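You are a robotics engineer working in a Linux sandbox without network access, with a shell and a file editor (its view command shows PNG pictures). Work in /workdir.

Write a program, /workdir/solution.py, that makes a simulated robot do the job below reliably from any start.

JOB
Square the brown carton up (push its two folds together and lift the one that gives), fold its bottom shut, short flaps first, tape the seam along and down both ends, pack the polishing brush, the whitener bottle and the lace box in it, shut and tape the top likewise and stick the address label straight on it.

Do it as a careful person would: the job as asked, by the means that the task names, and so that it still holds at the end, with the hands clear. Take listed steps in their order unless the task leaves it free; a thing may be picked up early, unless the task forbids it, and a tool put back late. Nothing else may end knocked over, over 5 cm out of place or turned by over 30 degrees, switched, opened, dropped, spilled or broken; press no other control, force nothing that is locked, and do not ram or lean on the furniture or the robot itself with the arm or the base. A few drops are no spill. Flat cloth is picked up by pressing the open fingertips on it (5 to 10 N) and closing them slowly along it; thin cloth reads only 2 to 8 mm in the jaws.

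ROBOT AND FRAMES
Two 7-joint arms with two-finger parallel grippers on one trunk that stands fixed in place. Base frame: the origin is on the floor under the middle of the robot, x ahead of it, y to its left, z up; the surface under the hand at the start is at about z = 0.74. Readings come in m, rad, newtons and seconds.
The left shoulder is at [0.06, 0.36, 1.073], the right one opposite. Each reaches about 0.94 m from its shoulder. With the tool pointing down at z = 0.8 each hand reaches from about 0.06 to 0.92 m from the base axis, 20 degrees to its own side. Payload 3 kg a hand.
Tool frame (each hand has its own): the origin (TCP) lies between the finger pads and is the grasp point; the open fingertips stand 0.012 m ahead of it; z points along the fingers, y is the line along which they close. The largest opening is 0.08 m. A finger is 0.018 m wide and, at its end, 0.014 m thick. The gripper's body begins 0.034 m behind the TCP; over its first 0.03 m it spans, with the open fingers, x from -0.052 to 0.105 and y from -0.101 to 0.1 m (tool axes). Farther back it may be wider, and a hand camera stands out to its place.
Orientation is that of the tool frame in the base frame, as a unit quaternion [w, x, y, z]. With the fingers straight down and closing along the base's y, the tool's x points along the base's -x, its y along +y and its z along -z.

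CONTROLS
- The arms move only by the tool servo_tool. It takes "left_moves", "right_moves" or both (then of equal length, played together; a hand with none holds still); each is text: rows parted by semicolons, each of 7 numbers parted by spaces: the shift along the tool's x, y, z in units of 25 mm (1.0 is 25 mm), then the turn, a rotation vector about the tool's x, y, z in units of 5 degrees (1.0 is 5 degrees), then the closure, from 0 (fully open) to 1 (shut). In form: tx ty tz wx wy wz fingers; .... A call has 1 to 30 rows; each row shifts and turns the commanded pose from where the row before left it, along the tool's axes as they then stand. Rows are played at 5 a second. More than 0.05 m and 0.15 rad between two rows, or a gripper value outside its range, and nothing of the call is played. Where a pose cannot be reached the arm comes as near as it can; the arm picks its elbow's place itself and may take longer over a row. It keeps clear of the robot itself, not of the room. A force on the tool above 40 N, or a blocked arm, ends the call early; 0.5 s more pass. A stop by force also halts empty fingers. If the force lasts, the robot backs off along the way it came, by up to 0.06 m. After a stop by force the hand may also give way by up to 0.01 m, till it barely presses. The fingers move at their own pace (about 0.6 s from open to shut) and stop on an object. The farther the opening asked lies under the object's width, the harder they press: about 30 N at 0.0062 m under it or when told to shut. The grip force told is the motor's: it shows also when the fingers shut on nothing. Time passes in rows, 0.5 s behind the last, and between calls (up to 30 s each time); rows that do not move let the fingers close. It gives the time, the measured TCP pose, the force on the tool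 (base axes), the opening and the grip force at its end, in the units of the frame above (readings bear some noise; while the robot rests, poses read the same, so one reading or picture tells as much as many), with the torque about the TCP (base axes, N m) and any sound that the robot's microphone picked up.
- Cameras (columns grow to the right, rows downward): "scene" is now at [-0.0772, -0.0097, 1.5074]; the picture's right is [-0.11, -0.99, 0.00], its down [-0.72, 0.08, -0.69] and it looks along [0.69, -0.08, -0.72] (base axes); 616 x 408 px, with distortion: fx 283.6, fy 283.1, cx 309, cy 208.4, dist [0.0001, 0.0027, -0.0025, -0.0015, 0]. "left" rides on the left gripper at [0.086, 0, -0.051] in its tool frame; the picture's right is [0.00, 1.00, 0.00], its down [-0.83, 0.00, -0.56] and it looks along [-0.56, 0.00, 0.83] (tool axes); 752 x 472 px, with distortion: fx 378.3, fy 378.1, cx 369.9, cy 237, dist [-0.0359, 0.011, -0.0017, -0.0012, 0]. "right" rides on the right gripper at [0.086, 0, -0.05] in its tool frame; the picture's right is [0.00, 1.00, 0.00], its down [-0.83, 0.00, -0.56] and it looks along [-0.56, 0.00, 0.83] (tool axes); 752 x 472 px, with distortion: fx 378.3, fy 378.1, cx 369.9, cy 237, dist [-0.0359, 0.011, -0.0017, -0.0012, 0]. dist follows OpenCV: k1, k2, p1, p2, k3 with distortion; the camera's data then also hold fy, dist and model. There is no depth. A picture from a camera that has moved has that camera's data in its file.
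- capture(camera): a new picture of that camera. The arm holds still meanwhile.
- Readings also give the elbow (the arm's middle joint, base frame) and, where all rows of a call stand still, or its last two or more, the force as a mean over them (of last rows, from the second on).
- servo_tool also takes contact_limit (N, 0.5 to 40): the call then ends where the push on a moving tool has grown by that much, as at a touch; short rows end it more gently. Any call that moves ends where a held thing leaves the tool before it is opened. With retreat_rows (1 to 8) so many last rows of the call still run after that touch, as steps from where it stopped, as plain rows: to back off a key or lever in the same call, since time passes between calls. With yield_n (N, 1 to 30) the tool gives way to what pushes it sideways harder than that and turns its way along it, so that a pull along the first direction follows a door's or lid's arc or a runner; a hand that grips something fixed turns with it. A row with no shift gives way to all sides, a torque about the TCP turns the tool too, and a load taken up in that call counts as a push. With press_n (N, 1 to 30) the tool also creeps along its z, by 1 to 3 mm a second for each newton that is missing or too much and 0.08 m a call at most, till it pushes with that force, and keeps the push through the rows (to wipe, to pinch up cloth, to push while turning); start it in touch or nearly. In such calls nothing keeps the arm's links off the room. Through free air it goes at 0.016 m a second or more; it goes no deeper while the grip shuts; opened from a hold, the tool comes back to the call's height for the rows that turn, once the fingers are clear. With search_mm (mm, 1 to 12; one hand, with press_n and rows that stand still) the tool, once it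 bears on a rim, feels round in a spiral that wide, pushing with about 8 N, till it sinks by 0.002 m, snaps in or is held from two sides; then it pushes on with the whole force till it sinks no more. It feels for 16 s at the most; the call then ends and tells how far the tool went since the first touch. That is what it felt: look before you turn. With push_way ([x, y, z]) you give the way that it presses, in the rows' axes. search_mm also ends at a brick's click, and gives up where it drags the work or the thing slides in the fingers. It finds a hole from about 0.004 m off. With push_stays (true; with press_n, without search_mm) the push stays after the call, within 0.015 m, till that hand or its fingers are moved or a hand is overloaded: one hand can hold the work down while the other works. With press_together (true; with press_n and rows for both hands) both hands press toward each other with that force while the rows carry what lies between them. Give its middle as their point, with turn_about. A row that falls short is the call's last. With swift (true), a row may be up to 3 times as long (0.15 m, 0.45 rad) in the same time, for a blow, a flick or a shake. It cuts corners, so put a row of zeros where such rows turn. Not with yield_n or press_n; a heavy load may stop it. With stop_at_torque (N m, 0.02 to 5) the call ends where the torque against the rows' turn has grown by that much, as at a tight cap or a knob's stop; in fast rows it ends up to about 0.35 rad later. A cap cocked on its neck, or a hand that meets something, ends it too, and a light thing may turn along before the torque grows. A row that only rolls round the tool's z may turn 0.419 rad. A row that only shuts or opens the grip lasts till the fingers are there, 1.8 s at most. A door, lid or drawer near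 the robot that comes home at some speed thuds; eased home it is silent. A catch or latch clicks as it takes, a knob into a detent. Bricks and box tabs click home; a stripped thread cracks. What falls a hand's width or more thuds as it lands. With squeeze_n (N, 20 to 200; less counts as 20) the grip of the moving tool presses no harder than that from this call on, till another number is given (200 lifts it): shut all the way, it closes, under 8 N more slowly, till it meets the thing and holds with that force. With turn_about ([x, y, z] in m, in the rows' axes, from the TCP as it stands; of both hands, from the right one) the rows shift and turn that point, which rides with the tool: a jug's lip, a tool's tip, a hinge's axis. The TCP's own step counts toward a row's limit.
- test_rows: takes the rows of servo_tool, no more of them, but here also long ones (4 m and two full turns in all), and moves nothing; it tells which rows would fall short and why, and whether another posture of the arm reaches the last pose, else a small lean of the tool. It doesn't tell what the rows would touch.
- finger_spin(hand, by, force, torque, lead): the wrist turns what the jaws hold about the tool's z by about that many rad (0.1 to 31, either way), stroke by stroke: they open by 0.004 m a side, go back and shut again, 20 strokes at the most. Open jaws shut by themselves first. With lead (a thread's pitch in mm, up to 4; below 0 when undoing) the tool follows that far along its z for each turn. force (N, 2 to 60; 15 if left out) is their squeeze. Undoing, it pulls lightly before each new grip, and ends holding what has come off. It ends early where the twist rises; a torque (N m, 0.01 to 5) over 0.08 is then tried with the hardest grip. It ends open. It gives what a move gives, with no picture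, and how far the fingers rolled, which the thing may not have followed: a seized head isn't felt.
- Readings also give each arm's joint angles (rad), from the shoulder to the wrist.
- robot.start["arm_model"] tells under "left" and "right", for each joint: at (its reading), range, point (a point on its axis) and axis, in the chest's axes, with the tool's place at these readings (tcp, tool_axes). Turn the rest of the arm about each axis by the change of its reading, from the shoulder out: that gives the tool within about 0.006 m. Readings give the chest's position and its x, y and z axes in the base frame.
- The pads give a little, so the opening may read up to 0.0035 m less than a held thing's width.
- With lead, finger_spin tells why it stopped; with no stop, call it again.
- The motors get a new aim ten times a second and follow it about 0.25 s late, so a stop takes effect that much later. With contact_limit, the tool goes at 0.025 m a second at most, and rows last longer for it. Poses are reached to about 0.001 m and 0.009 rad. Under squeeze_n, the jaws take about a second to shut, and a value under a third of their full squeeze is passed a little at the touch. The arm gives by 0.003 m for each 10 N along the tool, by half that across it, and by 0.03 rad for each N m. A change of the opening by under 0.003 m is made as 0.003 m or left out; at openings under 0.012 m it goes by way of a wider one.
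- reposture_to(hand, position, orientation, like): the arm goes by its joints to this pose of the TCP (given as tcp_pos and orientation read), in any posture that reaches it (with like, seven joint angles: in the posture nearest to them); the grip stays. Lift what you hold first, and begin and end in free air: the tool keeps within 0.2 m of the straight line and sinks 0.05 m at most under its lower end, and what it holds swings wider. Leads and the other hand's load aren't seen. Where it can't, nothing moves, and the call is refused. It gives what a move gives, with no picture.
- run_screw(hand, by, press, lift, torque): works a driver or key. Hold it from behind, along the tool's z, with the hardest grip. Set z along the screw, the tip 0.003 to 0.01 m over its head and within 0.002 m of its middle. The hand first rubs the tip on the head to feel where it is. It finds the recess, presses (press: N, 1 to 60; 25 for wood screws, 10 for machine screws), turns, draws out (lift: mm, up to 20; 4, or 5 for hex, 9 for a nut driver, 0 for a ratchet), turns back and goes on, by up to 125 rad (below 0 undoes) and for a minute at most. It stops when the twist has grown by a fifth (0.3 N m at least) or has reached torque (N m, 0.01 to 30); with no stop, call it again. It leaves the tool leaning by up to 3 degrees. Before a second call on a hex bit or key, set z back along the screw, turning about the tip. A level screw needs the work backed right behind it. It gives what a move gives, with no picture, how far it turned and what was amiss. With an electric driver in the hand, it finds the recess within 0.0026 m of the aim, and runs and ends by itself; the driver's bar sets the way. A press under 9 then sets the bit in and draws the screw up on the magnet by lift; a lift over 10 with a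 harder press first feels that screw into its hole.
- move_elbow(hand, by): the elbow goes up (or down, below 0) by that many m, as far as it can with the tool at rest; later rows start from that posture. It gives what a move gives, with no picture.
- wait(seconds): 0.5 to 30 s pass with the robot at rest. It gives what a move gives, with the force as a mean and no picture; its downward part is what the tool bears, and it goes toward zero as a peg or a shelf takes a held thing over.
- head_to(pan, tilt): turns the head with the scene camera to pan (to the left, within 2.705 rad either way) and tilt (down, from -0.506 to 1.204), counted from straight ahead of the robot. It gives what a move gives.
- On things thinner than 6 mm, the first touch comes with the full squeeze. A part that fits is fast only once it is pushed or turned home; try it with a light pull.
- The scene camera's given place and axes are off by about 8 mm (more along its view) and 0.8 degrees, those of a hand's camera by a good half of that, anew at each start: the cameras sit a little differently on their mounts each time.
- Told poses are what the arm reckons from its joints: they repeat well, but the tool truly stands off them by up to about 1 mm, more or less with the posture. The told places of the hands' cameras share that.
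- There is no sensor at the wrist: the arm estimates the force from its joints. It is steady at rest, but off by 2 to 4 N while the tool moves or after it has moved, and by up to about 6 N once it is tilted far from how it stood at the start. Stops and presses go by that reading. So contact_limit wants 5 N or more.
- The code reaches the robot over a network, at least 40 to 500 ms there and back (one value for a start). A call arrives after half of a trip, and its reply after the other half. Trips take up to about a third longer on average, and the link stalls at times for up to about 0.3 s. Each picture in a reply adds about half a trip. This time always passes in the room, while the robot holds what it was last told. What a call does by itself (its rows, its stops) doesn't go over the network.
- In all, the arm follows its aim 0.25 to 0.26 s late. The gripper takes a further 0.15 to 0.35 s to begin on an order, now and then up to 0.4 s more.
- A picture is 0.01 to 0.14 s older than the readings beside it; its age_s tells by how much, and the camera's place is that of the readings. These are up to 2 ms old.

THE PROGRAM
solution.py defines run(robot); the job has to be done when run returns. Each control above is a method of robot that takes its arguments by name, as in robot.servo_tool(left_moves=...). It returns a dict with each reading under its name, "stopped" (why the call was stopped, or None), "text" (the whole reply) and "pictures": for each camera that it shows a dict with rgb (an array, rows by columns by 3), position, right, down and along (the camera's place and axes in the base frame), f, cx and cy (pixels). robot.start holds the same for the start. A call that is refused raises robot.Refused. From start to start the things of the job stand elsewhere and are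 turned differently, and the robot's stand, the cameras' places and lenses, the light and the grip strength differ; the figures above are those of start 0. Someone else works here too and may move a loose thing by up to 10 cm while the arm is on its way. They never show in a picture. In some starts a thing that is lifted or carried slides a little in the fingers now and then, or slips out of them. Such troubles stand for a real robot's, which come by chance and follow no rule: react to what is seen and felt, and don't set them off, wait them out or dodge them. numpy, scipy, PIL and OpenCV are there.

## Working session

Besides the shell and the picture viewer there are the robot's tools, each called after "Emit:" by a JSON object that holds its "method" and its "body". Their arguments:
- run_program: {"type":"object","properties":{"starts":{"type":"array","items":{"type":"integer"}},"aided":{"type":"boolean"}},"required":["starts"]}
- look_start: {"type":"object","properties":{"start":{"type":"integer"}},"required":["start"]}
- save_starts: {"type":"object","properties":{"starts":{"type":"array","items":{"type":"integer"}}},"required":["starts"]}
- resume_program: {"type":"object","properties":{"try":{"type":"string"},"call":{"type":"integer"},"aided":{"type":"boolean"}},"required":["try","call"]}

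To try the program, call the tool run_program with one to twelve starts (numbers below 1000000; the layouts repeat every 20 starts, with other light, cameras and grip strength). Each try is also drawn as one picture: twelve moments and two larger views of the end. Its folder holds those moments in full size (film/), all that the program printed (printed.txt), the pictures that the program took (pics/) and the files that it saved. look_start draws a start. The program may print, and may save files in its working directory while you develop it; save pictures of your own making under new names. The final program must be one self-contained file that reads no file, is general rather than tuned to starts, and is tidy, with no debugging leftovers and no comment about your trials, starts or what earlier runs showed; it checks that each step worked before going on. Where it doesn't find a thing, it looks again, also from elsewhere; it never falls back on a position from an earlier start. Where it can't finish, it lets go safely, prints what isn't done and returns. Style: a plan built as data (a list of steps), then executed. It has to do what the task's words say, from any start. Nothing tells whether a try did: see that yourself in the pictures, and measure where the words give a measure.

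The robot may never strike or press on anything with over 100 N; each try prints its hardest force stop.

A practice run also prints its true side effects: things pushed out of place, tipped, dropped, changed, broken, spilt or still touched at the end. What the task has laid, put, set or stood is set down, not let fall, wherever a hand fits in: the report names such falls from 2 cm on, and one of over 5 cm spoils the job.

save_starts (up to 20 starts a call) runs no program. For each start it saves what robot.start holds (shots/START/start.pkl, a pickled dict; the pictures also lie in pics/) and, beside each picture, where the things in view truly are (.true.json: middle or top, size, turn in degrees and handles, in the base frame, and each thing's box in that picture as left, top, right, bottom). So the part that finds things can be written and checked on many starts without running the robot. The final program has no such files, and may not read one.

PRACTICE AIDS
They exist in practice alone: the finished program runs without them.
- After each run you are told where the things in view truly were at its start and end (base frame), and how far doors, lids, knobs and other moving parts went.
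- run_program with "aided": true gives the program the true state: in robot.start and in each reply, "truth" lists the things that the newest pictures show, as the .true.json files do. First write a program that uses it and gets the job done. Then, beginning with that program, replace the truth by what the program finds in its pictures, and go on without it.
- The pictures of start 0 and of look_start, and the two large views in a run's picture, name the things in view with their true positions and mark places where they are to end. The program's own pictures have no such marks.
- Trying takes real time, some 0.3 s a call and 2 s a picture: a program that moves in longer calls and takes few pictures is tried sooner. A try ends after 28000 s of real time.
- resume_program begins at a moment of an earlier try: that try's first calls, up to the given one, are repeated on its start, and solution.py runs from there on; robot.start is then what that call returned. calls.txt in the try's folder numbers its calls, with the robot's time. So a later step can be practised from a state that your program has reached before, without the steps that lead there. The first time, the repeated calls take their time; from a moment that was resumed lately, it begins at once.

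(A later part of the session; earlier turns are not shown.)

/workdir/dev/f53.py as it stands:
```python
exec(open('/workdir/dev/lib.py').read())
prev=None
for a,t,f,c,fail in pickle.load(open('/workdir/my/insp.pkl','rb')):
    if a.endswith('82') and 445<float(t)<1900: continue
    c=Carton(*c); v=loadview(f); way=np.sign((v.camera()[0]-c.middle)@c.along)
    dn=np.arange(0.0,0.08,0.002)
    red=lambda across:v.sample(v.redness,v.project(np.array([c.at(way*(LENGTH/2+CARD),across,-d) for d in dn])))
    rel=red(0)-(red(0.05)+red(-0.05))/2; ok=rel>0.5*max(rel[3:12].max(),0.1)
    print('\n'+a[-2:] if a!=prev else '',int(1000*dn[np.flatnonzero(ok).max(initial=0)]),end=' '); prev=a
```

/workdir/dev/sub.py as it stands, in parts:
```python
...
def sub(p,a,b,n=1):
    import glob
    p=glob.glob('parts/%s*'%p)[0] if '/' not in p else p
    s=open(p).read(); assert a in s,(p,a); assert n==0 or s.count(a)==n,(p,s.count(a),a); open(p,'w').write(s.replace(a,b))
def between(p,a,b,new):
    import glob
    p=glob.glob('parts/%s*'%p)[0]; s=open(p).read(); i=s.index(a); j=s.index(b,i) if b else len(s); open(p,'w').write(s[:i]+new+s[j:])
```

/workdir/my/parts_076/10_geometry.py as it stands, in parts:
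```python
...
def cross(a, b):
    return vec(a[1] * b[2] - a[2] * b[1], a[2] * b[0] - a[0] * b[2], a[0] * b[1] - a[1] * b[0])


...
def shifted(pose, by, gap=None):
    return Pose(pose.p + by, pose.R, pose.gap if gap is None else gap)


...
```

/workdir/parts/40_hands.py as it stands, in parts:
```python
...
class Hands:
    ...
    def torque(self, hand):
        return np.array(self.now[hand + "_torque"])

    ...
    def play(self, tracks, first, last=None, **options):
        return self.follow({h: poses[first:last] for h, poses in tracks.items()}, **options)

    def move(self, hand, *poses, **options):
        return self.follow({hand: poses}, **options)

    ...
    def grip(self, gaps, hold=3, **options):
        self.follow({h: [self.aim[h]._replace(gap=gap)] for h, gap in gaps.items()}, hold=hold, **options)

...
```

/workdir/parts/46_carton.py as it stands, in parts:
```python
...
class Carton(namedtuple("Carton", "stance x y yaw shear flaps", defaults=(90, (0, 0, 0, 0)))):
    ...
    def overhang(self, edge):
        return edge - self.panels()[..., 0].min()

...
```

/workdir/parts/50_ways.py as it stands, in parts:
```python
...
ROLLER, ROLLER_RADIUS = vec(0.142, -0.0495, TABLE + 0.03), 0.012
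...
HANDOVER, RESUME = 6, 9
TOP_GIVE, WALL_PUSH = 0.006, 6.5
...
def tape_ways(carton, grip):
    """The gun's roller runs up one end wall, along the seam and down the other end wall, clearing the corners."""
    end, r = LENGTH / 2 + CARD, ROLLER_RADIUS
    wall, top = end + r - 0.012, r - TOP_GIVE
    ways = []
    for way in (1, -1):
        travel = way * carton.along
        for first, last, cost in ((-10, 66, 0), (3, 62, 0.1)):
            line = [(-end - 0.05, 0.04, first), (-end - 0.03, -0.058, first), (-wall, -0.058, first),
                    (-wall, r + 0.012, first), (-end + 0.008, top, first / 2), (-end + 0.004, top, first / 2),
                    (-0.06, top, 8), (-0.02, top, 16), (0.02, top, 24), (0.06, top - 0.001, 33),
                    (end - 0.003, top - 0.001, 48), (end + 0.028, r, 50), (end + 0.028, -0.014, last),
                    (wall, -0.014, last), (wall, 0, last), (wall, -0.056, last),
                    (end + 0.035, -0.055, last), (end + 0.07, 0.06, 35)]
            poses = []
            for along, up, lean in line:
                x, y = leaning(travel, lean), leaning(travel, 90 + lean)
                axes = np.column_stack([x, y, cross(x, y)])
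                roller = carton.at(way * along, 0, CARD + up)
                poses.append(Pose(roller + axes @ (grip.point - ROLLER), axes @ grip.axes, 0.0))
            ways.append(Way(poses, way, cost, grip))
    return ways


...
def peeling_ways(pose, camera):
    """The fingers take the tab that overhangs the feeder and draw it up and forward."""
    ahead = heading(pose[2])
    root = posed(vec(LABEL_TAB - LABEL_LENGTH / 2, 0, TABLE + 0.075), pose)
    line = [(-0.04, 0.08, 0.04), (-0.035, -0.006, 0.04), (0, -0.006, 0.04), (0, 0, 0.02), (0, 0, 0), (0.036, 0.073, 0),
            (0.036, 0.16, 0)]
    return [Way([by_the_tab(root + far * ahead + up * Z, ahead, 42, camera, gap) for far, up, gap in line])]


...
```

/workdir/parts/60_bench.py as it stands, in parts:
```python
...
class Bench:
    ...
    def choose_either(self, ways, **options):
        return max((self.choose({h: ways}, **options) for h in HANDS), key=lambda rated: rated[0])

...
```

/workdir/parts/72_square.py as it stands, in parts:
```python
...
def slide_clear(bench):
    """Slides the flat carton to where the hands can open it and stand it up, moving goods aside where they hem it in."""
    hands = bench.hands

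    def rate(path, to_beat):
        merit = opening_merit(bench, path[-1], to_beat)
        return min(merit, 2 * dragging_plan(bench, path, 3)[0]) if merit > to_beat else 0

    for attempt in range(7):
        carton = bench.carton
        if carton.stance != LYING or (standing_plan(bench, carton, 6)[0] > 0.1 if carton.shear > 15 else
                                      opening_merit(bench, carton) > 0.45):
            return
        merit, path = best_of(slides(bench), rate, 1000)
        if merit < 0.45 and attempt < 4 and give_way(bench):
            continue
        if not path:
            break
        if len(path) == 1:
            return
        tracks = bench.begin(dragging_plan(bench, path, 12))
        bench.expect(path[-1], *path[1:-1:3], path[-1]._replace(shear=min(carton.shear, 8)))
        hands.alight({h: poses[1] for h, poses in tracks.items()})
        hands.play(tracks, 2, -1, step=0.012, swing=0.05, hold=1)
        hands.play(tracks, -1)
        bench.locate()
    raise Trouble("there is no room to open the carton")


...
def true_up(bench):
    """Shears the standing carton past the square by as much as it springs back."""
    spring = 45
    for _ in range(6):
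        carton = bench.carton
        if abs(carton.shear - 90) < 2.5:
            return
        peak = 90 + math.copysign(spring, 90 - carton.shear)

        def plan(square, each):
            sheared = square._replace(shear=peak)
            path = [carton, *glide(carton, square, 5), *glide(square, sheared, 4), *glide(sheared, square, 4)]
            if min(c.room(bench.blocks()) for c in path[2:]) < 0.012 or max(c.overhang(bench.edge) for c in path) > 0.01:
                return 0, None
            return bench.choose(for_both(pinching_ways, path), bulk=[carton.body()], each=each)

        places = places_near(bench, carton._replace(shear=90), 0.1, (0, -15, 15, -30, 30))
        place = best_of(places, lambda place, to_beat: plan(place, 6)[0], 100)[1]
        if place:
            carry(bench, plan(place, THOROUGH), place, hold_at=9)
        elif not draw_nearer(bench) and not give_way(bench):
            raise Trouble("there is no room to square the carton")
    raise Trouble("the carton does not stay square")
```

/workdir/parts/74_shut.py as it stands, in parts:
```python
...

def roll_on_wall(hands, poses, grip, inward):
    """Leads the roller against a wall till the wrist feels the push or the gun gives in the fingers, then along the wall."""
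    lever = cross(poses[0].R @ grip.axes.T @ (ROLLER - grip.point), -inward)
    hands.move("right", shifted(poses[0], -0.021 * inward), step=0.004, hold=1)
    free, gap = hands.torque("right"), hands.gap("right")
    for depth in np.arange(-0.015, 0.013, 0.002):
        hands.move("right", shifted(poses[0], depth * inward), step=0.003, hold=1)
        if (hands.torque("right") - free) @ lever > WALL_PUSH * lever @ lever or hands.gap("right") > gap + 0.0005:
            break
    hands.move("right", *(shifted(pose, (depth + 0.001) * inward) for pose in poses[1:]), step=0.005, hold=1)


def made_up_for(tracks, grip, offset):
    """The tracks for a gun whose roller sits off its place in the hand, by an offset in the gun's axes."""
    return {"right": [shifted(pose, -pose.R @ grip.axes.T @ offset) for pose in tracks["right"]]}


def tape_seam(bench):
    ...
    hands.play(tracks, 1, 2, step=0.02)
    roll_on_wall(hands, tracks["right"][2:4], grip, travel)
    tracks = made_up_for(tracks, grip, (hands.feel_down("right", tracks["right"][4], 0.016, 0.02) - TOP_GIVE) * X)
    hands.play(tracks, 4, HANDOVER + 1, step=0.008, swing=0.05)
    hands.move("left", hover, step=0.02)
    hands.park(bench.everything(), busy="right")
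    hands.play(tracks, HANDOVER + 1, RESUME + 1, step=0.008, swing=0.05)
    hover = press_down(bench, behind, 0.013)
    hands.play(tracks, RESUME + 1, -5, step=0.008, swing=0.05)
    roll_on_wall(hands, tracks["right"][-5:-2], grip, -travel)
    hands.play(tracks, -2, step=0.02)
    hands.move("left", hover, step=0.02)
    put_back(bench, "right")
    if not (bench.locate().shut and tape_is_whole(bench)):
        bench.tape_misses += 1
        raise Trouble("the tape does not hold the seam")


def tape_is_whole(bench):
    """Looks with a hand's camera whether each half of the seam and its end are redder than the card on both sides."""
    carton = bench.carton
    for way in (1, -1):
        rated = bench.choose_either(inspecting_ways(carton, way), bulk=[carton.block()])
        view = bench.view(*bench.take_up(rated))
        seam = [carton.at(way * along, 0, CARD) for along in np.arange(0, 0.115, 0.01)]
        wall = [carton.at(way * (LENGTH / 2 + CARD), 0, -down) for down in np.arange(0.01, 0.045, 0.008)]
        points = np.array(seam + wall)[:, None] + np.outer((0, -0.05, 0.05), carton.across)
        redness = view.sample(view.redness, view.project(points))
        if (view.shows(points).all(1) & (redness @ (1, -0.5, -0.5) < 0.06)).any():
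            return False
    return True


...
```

```bash
cd /workdir
cat > /tmp/e1.py <<'EOF'
exec(open('/workdir/dev/sub.py').read())
sub('50', "(wall, -0.014, last), (wall, 0, last), (wall, -0.056, last),", "(wall, -0.014, last), (wall, 0, last), (wall, 0, last), (wall, -0.056, last),")
between('74', "def roll_on_wall", "def made_up_for", '''def roll_on_wall(hands, poses, grip, inward):
    """Leads the roller against a wall till the wrist feels the push, then along it: ever deeper if the gun gives in the fingers."""
    lever = cross(poses[0].R @ grip.axes.T @ (ROLLER - grip.point), -inward)
    hands.move("right", shifted(poses[0], -0.021 * inward), step=0.004, hold=1)
    free, gap = hands.torque("right"), hands.gap("right")
    for depth in np.arange(-0.015, 0.013, 0.002):
        hands.move("right", shifted(poses[0], depth * inward), step=0.003, hold=1)
        gives = hands.gap("right") > gap + 0.0005
        if gives or (hands.torque("right") - free) @ lever > WALL_PUSH * lever @ lever:
            break
    depths = depth + 0.001 + 0.004 * gives * np.arange(len(poses) - 1)
    hands.move("right", *(shifted(pose, depth * inward) for pose, depth in zip(poses[1:], depths)), step=0.005, hold=1)


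''')
sub('74', "hands.play(tracks, RESUME + 1, -5, step", "hands.play(tracks, RESUME + 1, -6, step")
sub('74', 'tracks["right"][-5:-2]', 'tracks["right"][-6:-2]')
EOF
cat dev/sub.py; python3 /tmp/e1.py; sed -n '/def roll_on_wall/,/def tape_seam/p' parts/74_shut.py; cat mk.py
```

```text
import os; os.chdir('/workdir')
def sub(p,a,b,n=1):
    import glob
    p=glob.glob('parts/%s*'%p)[0] if '/' not in p else p
    s=open(p).read(); assert a in s,(p,a); assert n==0 or s.count(a)==n,(p,s.count(a),a); open(p,'w').write(s.replace(a,b))
def between(p,a,b,new):
    import glob
    p=glob.glob('parts/%s*'%p)[0]; s=open(p).read(); i=s.index(a); j=s.index(b,i) if b else len(s); open(p,'w').write(s[:i]+new+s[j:])
def roll_on_wall(hands, poses, grip, inward):
    """Leads the roller against a wall till the wrist feels the push, then along it: ever deeper if the gun gives in the fingers."""
    lever = cross(poses[0].R @ grip.axes.T @ (ROLLER - grip.point), -inward)
    hands.move("right", shifted(poses[0], -0.021 * inward), step=0.004, hold=1)
    free, gap = hands.torque("right"), hands.gap("right")
    for depth in np.arange(-0.015, 0.013, 0.002):
        hands.move("right", shifted(poses[0], depth * inward), step=0.003, hold=1)
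        gives = hands.gap("right") > gap + 0.0005
        if gives or (hands.torque("right") - free) @ lever > WALL_PUSH * lever @ lever:
            break
    depths = depth + 0.001 + 0.004 * gives * np.arange(len(poses) - 1)
    hands.move("right", *(shifted(pose, depth * inward) for pose, depth in zip(poses[1:], depths)), step=0.005, hold=1)


def made_up_for(tracks, grip, offset):
    """The tracks for a gun whose roller sits off its place in the hand, by an offset in the gun's axes."""
    return {"right": [shifted(pose, -pose.R @ grip.axes.T @ offset) for pose in tracks["right"]]}


def tape_seam(bench):
#!/usr/bin/env python3
# mk.py [from RUN] FIRST LAST [retry] [extra.py] : development solution.py
import sys,glob,re,py_compile,os
os.chdir('/workdir'); a=sys.argv[1:]; state='None'
if a[0]=='from':
    run=glob.glob('runs/%s*'%a[1])[0]; a=a[2:]
    state=open(glob.glob(run+'/**/state%02d.txt'%int(a[0]),recursive=True)[0]).read(); t=eval(state)['t']
    L=[l for l in open(run+'/calls.txt') if re.search(r'(?<![\d.])%s(?!\d)'%re.escape('%.1f'%t),l[:40])]
    print(run,t,[l[:60] for l in L])
src=''.join(open(f).read() for f in sorted(glob.glob('parts/[0-8]*.py')))+open('dev/run.py').read()
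src+='\nFIRST,LAST,RETRY=%s,%s,%s\nSTATE=%s\n'%(a[0],a[1],'retry' in a,state)
for x in a[2:]:
    if x.endswith('.py'): src+=open(x).read()
open('solution.py','w').write(src); py_compile.compile('solution.py',doraise=True)
```

```bash
cd /workdir && cat parts/40_hands.py
```

```text
# ---------------------------------------------------------------- moving

class Hands:
    """Drives both arms and keeps track of what they were told."""

    def __init__(self, robot):
        self.robot = robot
        self.planner = Planner(robot.start)
        self.now = robot.start
        self.aim = {h: self.pose(h) for h in HANDS}
        self.load = {h: NO_LOAD for h in HANDS}
        self.trail = []

    def pose(self, hand):
        w, x, y, z = self.now[hand + "_orientation"]
        return Pose(np.array(self.now[hand + "_tcp_pos"]), Rotation.from_quat([x, y, z, w]).as_matrix(),
                    self.now[hand + "_finger_gap"])

    def posture(self, hand):
        return np.array(self.now[hand + "_joint angles"])

    def force(self, hand):
        return np.array(self.now[hand + "_contact_force"])

    def torque(self, hand):
        return np.array(self.now[hand + "_torque"])

    def squeeze(self, hand):
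        return self.now[hand + "_grasp_force"]

    def gap(self, hand):
        return self.now[hand + "_finger_gap"]

    def wait(self, seconds):
        self.now = self.robot.wait(seconds=seconds)

    def follow(self, tracks, step=0.04, swing=0.13, hold=0, **options):
        """Takes the hands through their poses together. Tells whether a touch ended it early."""
        rows = {h: [self.aim[h]] for h in tracks}
        for goals in zip(*tracks.values()):
            legs = {h: (rows[h][-1], goal, Rotation.from_matrix(rows[h][-1].R.T @ goal.R).as_rotvec())
                    for h, goal in zip(tracks, goals)}
            count = max(math.ceil(max(np.linalg.norm(b.p - a.p) / step, np.linalg.norm(w) / swing, 0.5) - 1e-6)
                        for a, b, w in legs.values())
            for h, (a, b, w) in legs.items():
                rows[h] += [Pose(a.p + (b.p - a.p) * k, a.R @ Rotation.from_rotvec(w * k).as_matrix(), b.gap)
                            for k in np.arange(1, count + 1) / count]
        for h in rows:
            rows[h] += [rows[h][-1]] * hold
        for first in range(0, len(next(iter(rows.values()))) - 1, 30):
            part = {h: rows[h][first:first + 31] for h in rows}
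            self.now = self.robot.servo_tool(**{h + "_moves": self.text(part[h]) for h in part}, **options)
            short = "out of reach" in self.now["text"]
            passed = [{**self.aim, **dict(zip(part, poses))} for poses in zip(*part.values())]
            if short or self.now["stopped"]:
                del passed[2 + np.argmin([sum(math.dist(aims[h].p, self.pose(h).p) for h in part) for aims in passed[1:]]):]
                passed[-1].update({h: self.pose(h)._replace(gap=passed[-1][h].gap) for h in part})
            self.trail += passed[:-1]
            self.aim = passed[-1]
            if "contact_limit" in options and "changed by" in (self.now["stopped"] or ""):
                return True
            if short or self.now["stopped"]:
                self.fail({h: self.posture(h) for h in part},
                          self.now["stopped"] or next(line for line in self.now["text"].split("\n") if "out of reach" in line))
        return False

    def fail(self, postures, why):
        """Gives a move up, and has the planner prefer other postures from now on."""
        for hand, posture in postures.items():
            self.planner.shunned[hand].append(posture)
        raise Trouble(why)

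    @staticmethod
    def text(poses):
        rows = []
        for a, b in zip(poses, poses[1:]):
            spin = Rotation.from_matrix(a.R.T @ b.R).as_rotvec(degrees=True) / 5
            closure = min(1.0, max(0.0, 1 - b.gap / OPEN))
            rows.append(" ".join(f"{v:.5f}" for v in (*(a.R.T @ (b.p - a.p) / 0.025), *spin, closure)))
        return ";".join(rows)

    def play(self, tracks, first, last=None, **options):
        return self.follow({h: poses[first:last] for h, poses in tracks.items()}, **options)

    def move(self, hand, *poses, **options):
        return self.follow({hand: poses}, **options)

    def shift(self, hand, by, gap=None, **options):
        return self.move(hand, shifted(self.aim[hand], by, gap), **options)

    def grip(self, gaps, hold=3, **options):
        self.follow({h: [self.aim[h]._replace(gap=gap)] for h, gap in gaps.items()}, hold=hold, **options)

    def back_out(self, holding):
        """Goes back to free air along the way that the hands came, less its loops; those that hold something stay shut."""
        trail, way = self.trail, [self.aim]
        while trail:
            k = next((k for k, aims in enumerate(trail) if all(alike(aims[h], way[-1][h]) for h in HANDS)), len(trail) - 1)
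            if any(trail[k][h].gap > way[-1][h].gap + 0.015 for h in HANDS):
                way += 4 * [{h: way[-1][h]._replace(gap=trail[k][h].gap) for h in HANDS}]
            trail, way = trail[:k], way + [trail[k]]
        try:
            self.follow({h: [aims[h]._replace(gap=0.0) if h in holding else aims[h] for aims in way] for h in HANDS})
        except Trouble:
            self.grip({h: 0.0 if h in holding else min(self.gap(h) + 0.02, OPEN) for h in HANDS})
            self.follow({h: [shifted(self.aim[h], 0.07 * Z)] for h in HANDS}, step=0.01)
        finally:
            self.trail = []

    def alight(self, poses):
        """Comes down on something hard, so slowly at last that it does not knock."""
        self.follow({h: [shifted(pose, 0.02 * Z)] for h, pose in poses.items()}, step=0.02)
        self.follow({h: [shifted(pose, 0.007 * Z)] for h, pose in poses.items()}, step=0.005)
        self.follow({h: [pose] for h, pose in poses.items()}, step=0.0012, hold=1)

    def feel_down(self, hand, pose, above, below):
        """Lowers the hand until it bears on something near a pose. Gives the height of the first touch over that pose."""
        self.move(hand, shifted(pose, above * Z), step=0.01, hold=1)
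        free = self.force(hand)[2]
        while self.force(hand)[2] < free + 6:
            if self.aim[hand].p[2] < pose.p[2] - below:
                raise Trouble(f"the {hand} hand felt nothing")
            self.shift(hand, -0.003 * Z, step=0.001, hold=1)
        return self.aim[hand].p[2] + (self.force(hand)[2] - free) / STIFFNESS - pose.p[2]

    def balls(self, hand, q):
        """Balls that cover an arm, its hand and its load in postures q (n x 7)."""
        arm = self.planner.arms[hand]
        _, _, p, R = arm.forward(q)
        own = hand_balls(p, R, np.full(len(q), max(self.gap(hand), self.aim[hand].gap)), self.load[hand])
        links = arm.balls(q)
        return own, (np.concatenate([links[0], own[0]], 1), np.concatenate([links[1], own[1]]))

    def all_balls(self):
        sets = [self.planner.arms["left"].bases]
        for h in HANDS:
            centres, radii = self.balls(h, self.posture(h)[None])[1]
            sets.append((centres[0], radii))
        return [np.concatenate(column) for column in zip(*sets)]

    def rooms(self, hand, q, other, blocks):
        """For postures (n x 7), the clearance from the robot itself, from the other arm and from each block."""
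        own, whole = self.balls(hand, q)
        return np.column_stack([self.planner.arms[hand].room(q, own, []),
                                between(*whole, *self.balls(OTHER[hand], other[None])[1]) - 0.01,
                                *(clearance(*whole, [block]) for block in (TRUNK, *blocks))])

    def route(self, hand, begin, end, other, blocks):
        """Postures to pass through so that the arm gets from begin to end clear of everything, or None."""
        if np.abs(end - begin).max() < 0.02:
            return [end]
        ends = np.array([begin, end])
        tight = self.rooms(hand, ends, other, blocks)
        if tight[1].min() < -0.0105:
            return None

        def free(a, b, samples=22):
            line = (a[..., None, :] + (b - a)[..., None, :] * np.linspace(0, 1, samples)[:, None]).reshape(-1, 7)
            away = np.linalg.norm((line[:, None] - ends)[..., :6], axis=2)
            needed = np.minimum((tight - 0.004 + 0.015 * away[..., None]).min(1), 0.03)
            return (self.rooms(hand, line, other, blocks) > needed).reshape(-1, samples * tight.shape[1]).all(1)

        path = [begin, end] if free(begin, end)[0] else self.planner.connect(hand, begin, end, free)
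        stops = [0]
        while path and stops[-1] < len(path) - 1:
            beyond = free(path[stops[-1]], np.array(path[stops[-1] + 1:]))
            stops.append(stops[-1] + 1 + np.flatnonzero(beyond).max(initial=0))
        return path and [path[k] for k in stops[1:]]

    def swing(self, hand, end, pose=None, halvings=1):
        """Goes to a posture by the joints, in legs short enough to stay on the checked line. Tells whether it could."""
        begin = self.posture(hand)
        _, _, p, R = self.planner.arms[hand].forward(np.linspace(begin, end, 9))
        far = np.abs((end - begin) * vec(1, 1, 1, 1, 0.7, 0.7, 0.4)).max()
        if far < 0.01 and not pose:
            return True
        if far < 1 and p[:, 2].min() > p[::8, 2].min() - 0.03 and np.linalg.norm(p[4] - p[::8].mean(0)) < 0.12:
            p, R, _ = pose or (p[-1], R[-1], None)
            x, y, z, w = Rotation.from_matrix(R).as_quat()
            try:
                self.now = self.robot.reposture_to(hand=hand, position=p.tolist(), orientation=[w, x, y, z], like=end.tolist())
            except self.robot.Refused:
                halvings -= 1
            else:
                self.aim[hand] = (self.pose(hand) if self.now["stopped"] else Pose(p, R, 0))._replace(gap=self.aim[hand].gap)
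                if self.now["stopped"]:
                    self.fail({hand: end}, self.now["stopped"])
                return np.abs(self.posture(hand) - end).max() < 0.25
        return halvings >= 0 and self.swing(hand, (begin + end) / 2, None, halvings) and self.swing(hand, end, pose, halvings)

    def parkings(self, hand):
        """Postures high up on the arm's own side: the usual one, one farther out and one drawn in."""
        arm = self.planner.arms[hand]
        p = np.array([(0.4, 0.52, 1.22), (0.38, 0.66, 1.26), (0.3, 0.48, 1.35)]) * (1, -arm.inward, 1)
        return arm.solve(np.tile(vec(0, -0.2, 0, 2.0, 0, 1.2, 0), (3, 1)), p, tool_axes(-Z, -X), 12)[0]

    def parked_balls(self, hand):
        centres, radii = self.balls(hand, self.parkings(hand)[:1])[1]
        return centres, radii + 0.015

    def moves_to(self, choices, blocks, busy):
        """Postures that take the arms, one at a time, to where their choices begin. One without parks, unless it is busy."""
        stations = [np.array([self.posture(h)] if h == busy else
                             [self.posture(h), *self.parkings(h), *(choices[h].postures[:1] if h in choices else ())])
                    for h in HANDS]
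        goal = tuple(len(own) - 1 if h in choices or h == busy else 1 for h, own in zip(HANDS, stations))

        def effort(a, b):
            return sum(1 + np.linalg.norm(own[i] - own[j]) for own, i, j in zip(stations, a, b) if i != j)

        queue, moves = [(0, 0, (0, 0), (0, 0), 0)], {}
        while queue and goal not in moves:
            _, spent, before, state, k = heapq.heappop(queue)
            if state in moves:
                continue
            route = self.route(HANDS[k], stations[k][before[k]], stations[k][state[k]], stations[1 - k][state[1 - k]],
                               [FLOOR, *blocks]) if moves else []
            if route is not None:
                moves[state] = moves.get(before, []) + [(HANDS[k], q) for q in route]
                for k, own in enumerate(stations):
                    for after in ((*state[:k], i, *state[k + 1:]) for i in range(1, len(own))):
                        far = spent + effort(state, after)
                        heapq.heappush(queue, (far + effort(after, goal), far, state, after, k))
        return moves.get(goal)

    def rehearse(self, tracks):
        """Asks the robot whether it can follow the tracks, before they are begun."""
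        if any(len(poses) > 1 for poses in tracks.values()):
            verdict = self.robot.test_rows(**{h + "_moves": self.text(poses) for h, poses in tracks.items()})["text"]
            if "every row is in reach" not in verdict:
                self.fail({h: self.posture(h) for h in tracks}, verdict)

    def take_up(self, choices, blocks, busy=None):
        def pose_at(hand, q):
            return choices[hand].way.poses[0] if hand in choices and (q == choices[hand].postures[0]).all() else None

        self.trail = []
        for _ in range(4):
            moves = self.moves_to(choices, blocks, busy)
            if moves and all(self.swing(hand, q, pose_at(hand, q)) for hand, q in moves):
                return self.rehearse({h: [self.aim[h], *choice.way.poses[1:31]] for h, choice in choices.items()})
        self.fail({h: choice.postures[0] for h, choice in choices.items()}, "the arms found no free way")

    def park(self, blocks, busy=None):
        self.take_up({}, blocks, busy)
```

```bash
cd /workdir && cat > /tmp/e2.py <<'EOF'
exec(open('/workdir/dev/sub.py').read())
sub('50', """(0, -0.006, 0.04), (0, 0, 0.02), (0, 0, 0), (0.036, 0.073, 0),
            (0.036, 0.16, 0)]""", """(0, -0.006, 0.04), (0.004, 0.004, 0.02), (0.004, 0.004, 0),
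            (0.036, 0.073, 0), (0.036, 0.16, 0)]""")
sub('74', "for down in np.arange(0.01, 0.045, 0.008)]", "for down in np.arange(0.01, deepest, 0.008)]")
sub('74', """    carton = bench.carton
    for way in (1, -1):
        rated = bench.choose_either(inspecting""", """    carton, deepest = bench.carton, 0.045 if bench.tape_misses < 3 else 0.03
    for way in (1, -1):
        rated = bench.choose_either(inspecting""")
sub('72', """        peak = 90 + math.copysign(spring, 90 - carton.shear)
""", """        peak, brink = 90 + math.copysign(spring, 90 - carton.shear), max(0.0, carton.overhang(bench.edge)) + 0.01
""")
sub('72', "max(c.overhang(bench.edge) for c in path) > 0.01:", "max(c.overhang(bench.edge) for c in path) > brink:")
EOF
python3 /tmp/e2.py; ./mk.py from 087_start121 3 4 retry; cat dev/run.py
```

```text
runs/087_start121 240.9 ['113 240.9 s reposture_to\n']


# ---- development harness
import pickle,base64,time,traceback,json
np.set_printoptions(precision=3,suppress=True,linewidth=200)
class Proxy:
    def __init__(s,r): s.r=r; s.start=r.start; s.Refused=r.Refused; s.T={}; s.q={}; s.log=open('log.txt','w'); s.ql=open('joints.txt','w'); s.t=r.start.get('time_s',0)
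    def __getattr__(s,n):
        f=getattr(s.r,n)
        def g(**k):
            try: o=f(**k)
            except s.Refused as e: print('REFUSED',n,{a:np.round(b,3) if isinstance(b,list) else b for a,b in k.items()},'from',s.q.get(k.get('hand')),e,file=s.log,flush=True); raise
            s.q={h:o.get(h+'_joint angles',s.q.get(h)) for h in HANDS}
            if 'like' in k and np.abs(np.array(k['like'])-s.q[k['hand']]).max()>0.05: print('OTHER POSTURE',np.round(k['like'],2),s.q[k['hand']],file=s.log)
            s.t=o.get('time_s',s.t)
            if n!='capture': print(n,s.t,s.q,file=s.ql,flush=True)
            if o.get('truth'): s.T={t['name']:t for t in o['truth']}
            extra=[l for l in o['text'].split('\n') if l and not l.startswith(("left","right","chest","head","time_s","truth","stops so far"))]
            print('%.1f'%s.t,n,{a:(b.count(';')+1 if isinstance(b,str) and 'moves' in a else b) for a,b in k.items() if a not in('position','orientation','like')},*('%s p%s F%s g%.1f/%.0f'%(h[0],o.get(h+'_tcp_pos'),o.get(h+'_contact_force'),1000*o.get(h+'_finger_gap',0),o.get(h+'_grasp_force',0)) for h in HANDS if n!='capture'),'T%s'%o.get('right_torque') if n=='servo_tool' else '',str(extra)[:300] if n!='capture' else brief(s.T)+''.join(' GUN %s %s'%(t['centre'],t.get('tilt')) for t in o.get('truth',[]) if t['name']=='red tape gun' and t['centre'][2]>0.9),file=s.log,flush=True)
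            return o
        return g
def brief(T):
    c=T.get("brown carton",{})
    return '%s %s/%s '%(c.get('centre'),c.get('yaw'),c.get('tilt'))+" ".join("".join(w[0] for w in n.split()[2:]).upper()+"=%.0f"%t["now"] for n,t in T.items() if ("flap" in n and abs(t["now"])>2) or "left wall" in n)
def goods(T): return ' '.join('%s %s/%s/%s'%(n.split()[-1],t.get('centre'),t.get('yaw'),t.get('tilt',0)) for n,t in T.items() if n.split()[-1] in('box','brush','bottle','gun'))
def cs(c): return c and '%s %.4f %.4f yaw %.1f sh %.1f fl %s'%(c.stance,c.x,c.y,c.yaw,c.shear,np.round(c.flaps))
def plain(v):
    if isinstance(v,tuple) and hasattr(v,'_fields'): return ('NT',type(v).__name__,[plain(x) for x in v])
    if isinstance(v,np.ndarray): return ('A',v.tolist())
    if isinstance(v,dict): return {k:plain(x) for k,x in v.items()}
    if isinstance(v,list): return [plain(x) for x in v]
    if isinstance(v,tuple): return ('T',[plain(x) for x in v])
    if isinstance(v,np.generic): return v.item()
    return v
def unplain(v):
    if isinstance(v,tuple): return globals()[v[1]](*map(unplain,v[2])) if v[0]=='NT' else np.array(v[1]) if v[0]=='A' else tuple(map(unplain,v[1]))
    if isinstance(v,dict): return {k:unplain(x) for k,x in v.items()}
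    if isinstance(v,list): return [unplain(x) for x in v]
    return v
def save(b,k):
    st={a:v for a,v in vars(b).items() if a not in('robot','hands','planner','rated','found_again')}
    open('state%02d.txt'%k,'w').write(repr(dict(t=b.robot.t,bench=plain(st),aim=plain(b.hands.aim),load=plain(b.hands.load),model=b.robot.start['arm_model'])))
def restore(robot,S):
    robot.start['arm_model']=S['model']
    if 'left_tcp_pos' not in robot.start or 'chest position' not in robot.start: robot.start.update(robot.wait(seconds=0.5))
    b=Bench(robot); vars(b).update(unplain(S["bench"])); b.hands.aim=unplain(S['aim'])
    b.hands.load={h:(np.array(l[0]).reshape(-1,3),np.array(l[1])) for h,l in unplain(S['load']).items()}
    return b
_View=View.__init__
def _view(self,picture,mount,balls,n=[0]):
    _View(self,picture,mount,balls); n[0]+=1
    pickle.dump(({k:(cv2.imencode('.png',v)[1] if k=='rgb' else v) for k,v in picture.items()},mount.copy(),balls),open('view%03d.pkl'%n[0],'wb'))
View.__init__=_view
def name_of(act): return act.__name__ if hasattr(act,'__name__') else act.func.__name__
def run(robot):
    robot=Proxy(robot)
    b=restore(robot,STATE) if STATE else Bench(robot)
    def logged(k,act):
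        def g(b):
            t0,c0=time.time(),time.process_time()
            print('##',k,name_of(act),file=robot.log,flush=True)
            try: act(b)
            except Exception as e:
                msg=('FAILED',k,name_of(act),'t=%.0f'%robot.t,repr(e)[:200],[f'{f.name}:{f.lineno}' for f in traceback.extract_tb(e.__traceback__)][1:6])
                print(*msg); print(*msg,file=robot.log,flush=True); robot.capture(camera='scene'); raise
            finally: print('#=',k,name_of(act),'t=%.0f real %.0f cpu %.0f'%(robot.t,time.time()-t0,time.process_time()-c0),cs(b.carton),'|',brief(robot.T),goods(robot.T) if name_of(act)=='pack' else '',file=robot.log,flush=True)
        return g
    for k,(text,acts) in list(enumerate(PLAN))[FIRST:LAST]:
        acts=[logged(k,a) for a in acts]
        try: ok=carry_out(b,text,acts) if RETRY else ([a(b) for a in acts],True)[1]
        except Exception as e: ok=False; print(repr(e)[:200],[f'{f.name}:{f.lineno}' for f in traceback.extract_tb(e.__traceback__)][-3:])
        if not ok: print('GAVE UP at',k,text); return
        save(b,k+1)
    print('ALL DONE',cs(b.carton),'|',brief(robot.T))
```

Emit:
{"method": "resume_program", "body": {"try": "087_start121", "call": 114, "aided": true}}

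```text
start 121: the program ran to its end; ended at 424 s after 109 calls; force stops 0; side effects: none; picture: runs/088_start121/film.png
truly, at the start (base frame, m): brown carton middle [0.48, -0.065, 0.742], turned -90.0 degrees; polishing brush middle [0.415, 0.125, 0.759], turned 0.0 degrees; brown carton inside top [0.435, -0.065, 0.828], turned -90.0 degrees; whitener bottle middle [0.387, 0.207, 0.775], turned 10.0 degrees; lace box middle [0.353, 0.321, 0.755], turned 67.0 degrees; address label middle [0.59, 0.18, 0.815], turned -90.0 degrees; label feeder middle [0.616, 0.18, 0.777], turned -90.0 degrees; brown carton back top flap middle [0.574, -0.235, 0.752], turned to 0.0 degrees (shut 90.0, open 0.0); leaflet middle [0.849, -0.15, 0.873], turned -90.0 degrees; steel rod middle [0.505, 0.452, 0.762], turned 0.0 degrees; brown carton front top flap middle [0.574, -0.065, 0.742], turned to 0.0 degrees (shut 90.0, open 0.0); brown carton left top flap middle [0.57, -0.03, 0.749], turned to 0.0 degrees (shut 90.0, open 0.0); brown carton back wall middle [0.48, -0.235, 0.752], turned to 178.0 degrees (shut 90.0, open 0.0); steel rod middle [0.505, 0.486, 0.762], turned 0.0 degrees; brown carton left wall middle [0.48, -0.03, 0.749], turned to 2.0 degrees (shut 90.0, open 0.0); steel rod middle [0.505, 0.52, 0.762], turned 0.0 degrees
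truly, at the end (base frame, m): brown carton middle [0.463, -0.133, 0.876], turned -138.0 degrees; polishing brush middle [0.415, 0.125, 0.759], turned 0.0 degrees; brown carton inside top [0.521, -0.198, 0.921], turned -138.0 degrees; whitener bottle middle [0.387, 0.207, 0.775], turned 10.0 degrees; lace box middle [0.353, 0.321, 0.755], turned 67.0 degrees; address label middle [0.59, 0.18, 0.815], turned -90.0 degrees; brown carton left wall middle [0.61, -0.119, 0.876], turned to 87.9 degrees (shut 90.0, open 0.0); brown carton left bottom flap middle [0.576, -0.147, 0.92], turned to 94.2 degrees (shut 90.0, open 0.0); brown carton front bottom flap middle [0.492, -0.166, 0.927], turned to 90.4 degrees (shut 90.0, open 0.0); brown carton left top flap middle [0.61, -0.119, 0.787], turned to -1.2 degrees (shut 90.0, open 0.0); label feeder middle [0.616, 0.18, 0.777], turned -90.0 degrees; brown carton back bottom flap middle [0.545, -0.235, 0.927], turned to 90.3 degrees (shut 90.0, open 0.0); leaflet middle [0.849, -0.15, 0.873], turned -90.0 degrees; brown carton back wall middle [0.574, -0.267, 0.876], turned to 92.1 degrees (shut 90.0, open 0.0); brown carton front top flap middle [0.464, -0.134, 0.783], turned to 1.0 degrees (shut 90.0, open 0.0); brown carton right bottom flap middle [0.461, -0.254, 0.921], turned to 93.4 degrees (shut 90.0, open 0.0)
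truly, parts that move: brown carton back top flap turns from 90 (shut) to 0 (open) degrees: 0 at the start, -0.1 to 1.9 on the way, 0.8 at the end; brown carton front top flap turns from 90 (shut) to 0 (open) degrees: 0 at the start, -0.2 to 2.8 on the way, 1 at the end; brown carton left top flap turns from 90 (shut) to 0 (open) degrees: 0 at the start, -1.3 to 0 on the way, -1.2 at the end; brown carton back wall turns from 90 (shut) to 0 (open) degrees: 178 at the start, 45.2 to 178 on the way, 92.1 at the end; brown carton left wall turns from 90 (shut) to 0 (open) degrees: 2 at the start, 2 to 134.8 on the way, 87.9 at the end; brown carton left bottom flap turns from 90 (shut) to 0 (open) degrees: 0 at the start, -0.3 to 155.8 on the way, 94.2 at the end; brown carton front bottom flap turns from 90 (shut) to 0 (open) degrees: 0 at the start, 0 to 90.4 on the way, 90.4 at the end; brown carton back bottom flap turns from 90 (shut) to 0 (open) degrees: 0 at the start, -5.4 to 90.4 on the way, 90.3 at the end
FAILED 3 tape_seam t=260 Trouble('stopped in row 6 (right hand): the held thing left the tool; the commanded pose is now the measured one') ['tape_seam:2309', 'take:1758', 'shift:458', 'move:455', 'follow:432']
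Trouble while trying to tape the bottom: stopped in row 6 (right hand): the held thing left the tool; the commanded pose is now the measured one
The tape gun has slipped out of the right hand.
ALL DONE bottom up 0.5176 -0.1999 yaw -138.5 sh 90.0 fl [90. 90. 90. 90.] | [0.463, -0.133, 0.876] -138.0/90 LW=88 LBF=94 FBF=90 BBF=90 RBF=93
```

```bash
cd /workdir && cat dev/f52.py | head -30; python3 dev/f52.py 088 2>&1 | tail -8; python3 dev/f53.py 088 2>&1 | tail -8; grep -n "rip" runs/088_start121/log.txt runs/088_start121/*/log.txt 2>/dev/null | cut -c1-260 | tail -5
```

```text
exec(open('/workdir/dev/lib.py').read())
out=[]
for d in sorted(sum((glob.glob('/workdir/runs/%s_*'%r) for r in sys.argv[1:]),[])):
    L=open(d+'/log.txt').read().split('\n'); caps=[i for i,l in enumerate(L) if re.match(r'[\d.]+ capture',l) and not L[i-1].startswith('FAILED')]
    fs=sorted(glob.glob(d+'/view*.pkl'))
    for f,i in list(zip(fs[::-1],caps[::-1]))[::-1]:
        if 'scene' in L[i]: continue
        j=next((k for k in range(i,len(L)) if L[k].startswith('#=')),None)
        if j is None or 'tape_seam' not in L[j] or not any('reposture' in x for x in L[i-1:i]) : continue
        m=re.search(r'(bottom up|upright) (\S+) (\S+) yaw (\S+)',L[j]); c=Carton(m[1],float(m[2]),float(m[3]),float(m[4]),90,SHUT)
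        out.append((d[-11:],L[i].split()[0],f,c,any('FAILED' in x for x in L[i:i+2])))
pickle.dump([(a,b,f,tuple(c),x) for a,b,f,c,x in out],open('/workdir/my/insp.pkl','wb'))
for a,t,f,c,fail in out:
    v=loadview(f); way=np.sign((v.camera()[0]-c.middle)@c.along)
    def red(across):
        seam=[c.at(way*al,across,CARD) for al in np.arange(0,0.115,0.01)]; wall=[c.at(way*(LENGTH/2+CARD),across,-dn) for dn in np.arange(0.01,0.045,0.008)]
        return v.sample(v.redness,v.project(np.array(seam+wall)))
    mid=red(0.008); side=np.minimum(red(0.05),red(-0.05)); side2=np.maximum(red(0.05),red(-0.05))
    print(a,t,'seam %.2f/%.2f'%(mid[:12].min(),(mid-side2)[:12].min()),'wall',np.round(100*mid[12:]).astype(int),'rel',np.round(100*(mid-side2)[12:]).astype(int),'FAIL'*fail)
88_start121 417.1 seam 0.39/0.35 wall [49 47 44 44 44] rel [40 37 33 34 32] 
88_start121 423.6 seam 0.38/0.34 wall [33 35 37 39 40] rel [22 22 24 27 27] 

21 52  60 runs/088_start121/log.txt:78:342.2 servo_tool {'left_moves': 5} l p[0.449, -0.2586, 1.0278] F[-0.1, 0.1, -1.9] g80.0/0 r p[0.5743, -0.1571, 1.1161] F[1.8, 4.0, 11.8] g22.0/22 T[-0.14, -0.14, 0.29] ['heard: rip']
runs/088_start121/log.txt:83:355.3 servo_tool {'right_moves': 27} l p[0.401, 0.5192, 1.2197] F[0.0, 2.1, -1.2] g80.0/0 r p[0.4273, -0.2875, 1.1] F[2.8, 2.9, 4.0] g22.4/22 T[0.1, -0.5, 0.38] ['heard: rip, rip, rip']
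runs/088_start121/log.txt:91:372.1 servo_tool {'right_moves': 26} l p[0.557, -0.1631, 0.9431] F[-1.9, 1.8, 19.7] g0.0/17 r p[0.3041, -0.3946, 1.0257] F[1.4, 0.6, -1.3] g22.1/22 T[-0.41, 0.03, 0.2] ['heard: rip, rip']
runs/088_start121/log.txt:98:379.2 servo_tool {'right_moves': 2} l p[0.557, -0.1632, 0.943] F[-1.4, 1.5, 19.3] g0.0/18 r p[0.3202, -0.3808, 1.0254] F[-2.3, -2.4, -1.6] g22.5/22 T[-0.71, 0.3, -0.13] ['heard: rip']
runs/088_start121/log.txt:100:384.1 servo_tool {'right_moves': 17} l p[0.557, -0.1631, 0.943] F[-1.5, 1.9, 19.4] g0.0/17 r p[0.3291, -0.3731, 0.9837] F[-2.0, -1.7, -0.3] g24.4/22 T[-0.74, 0.36, 0.09] ['heard: rip, rip']
```

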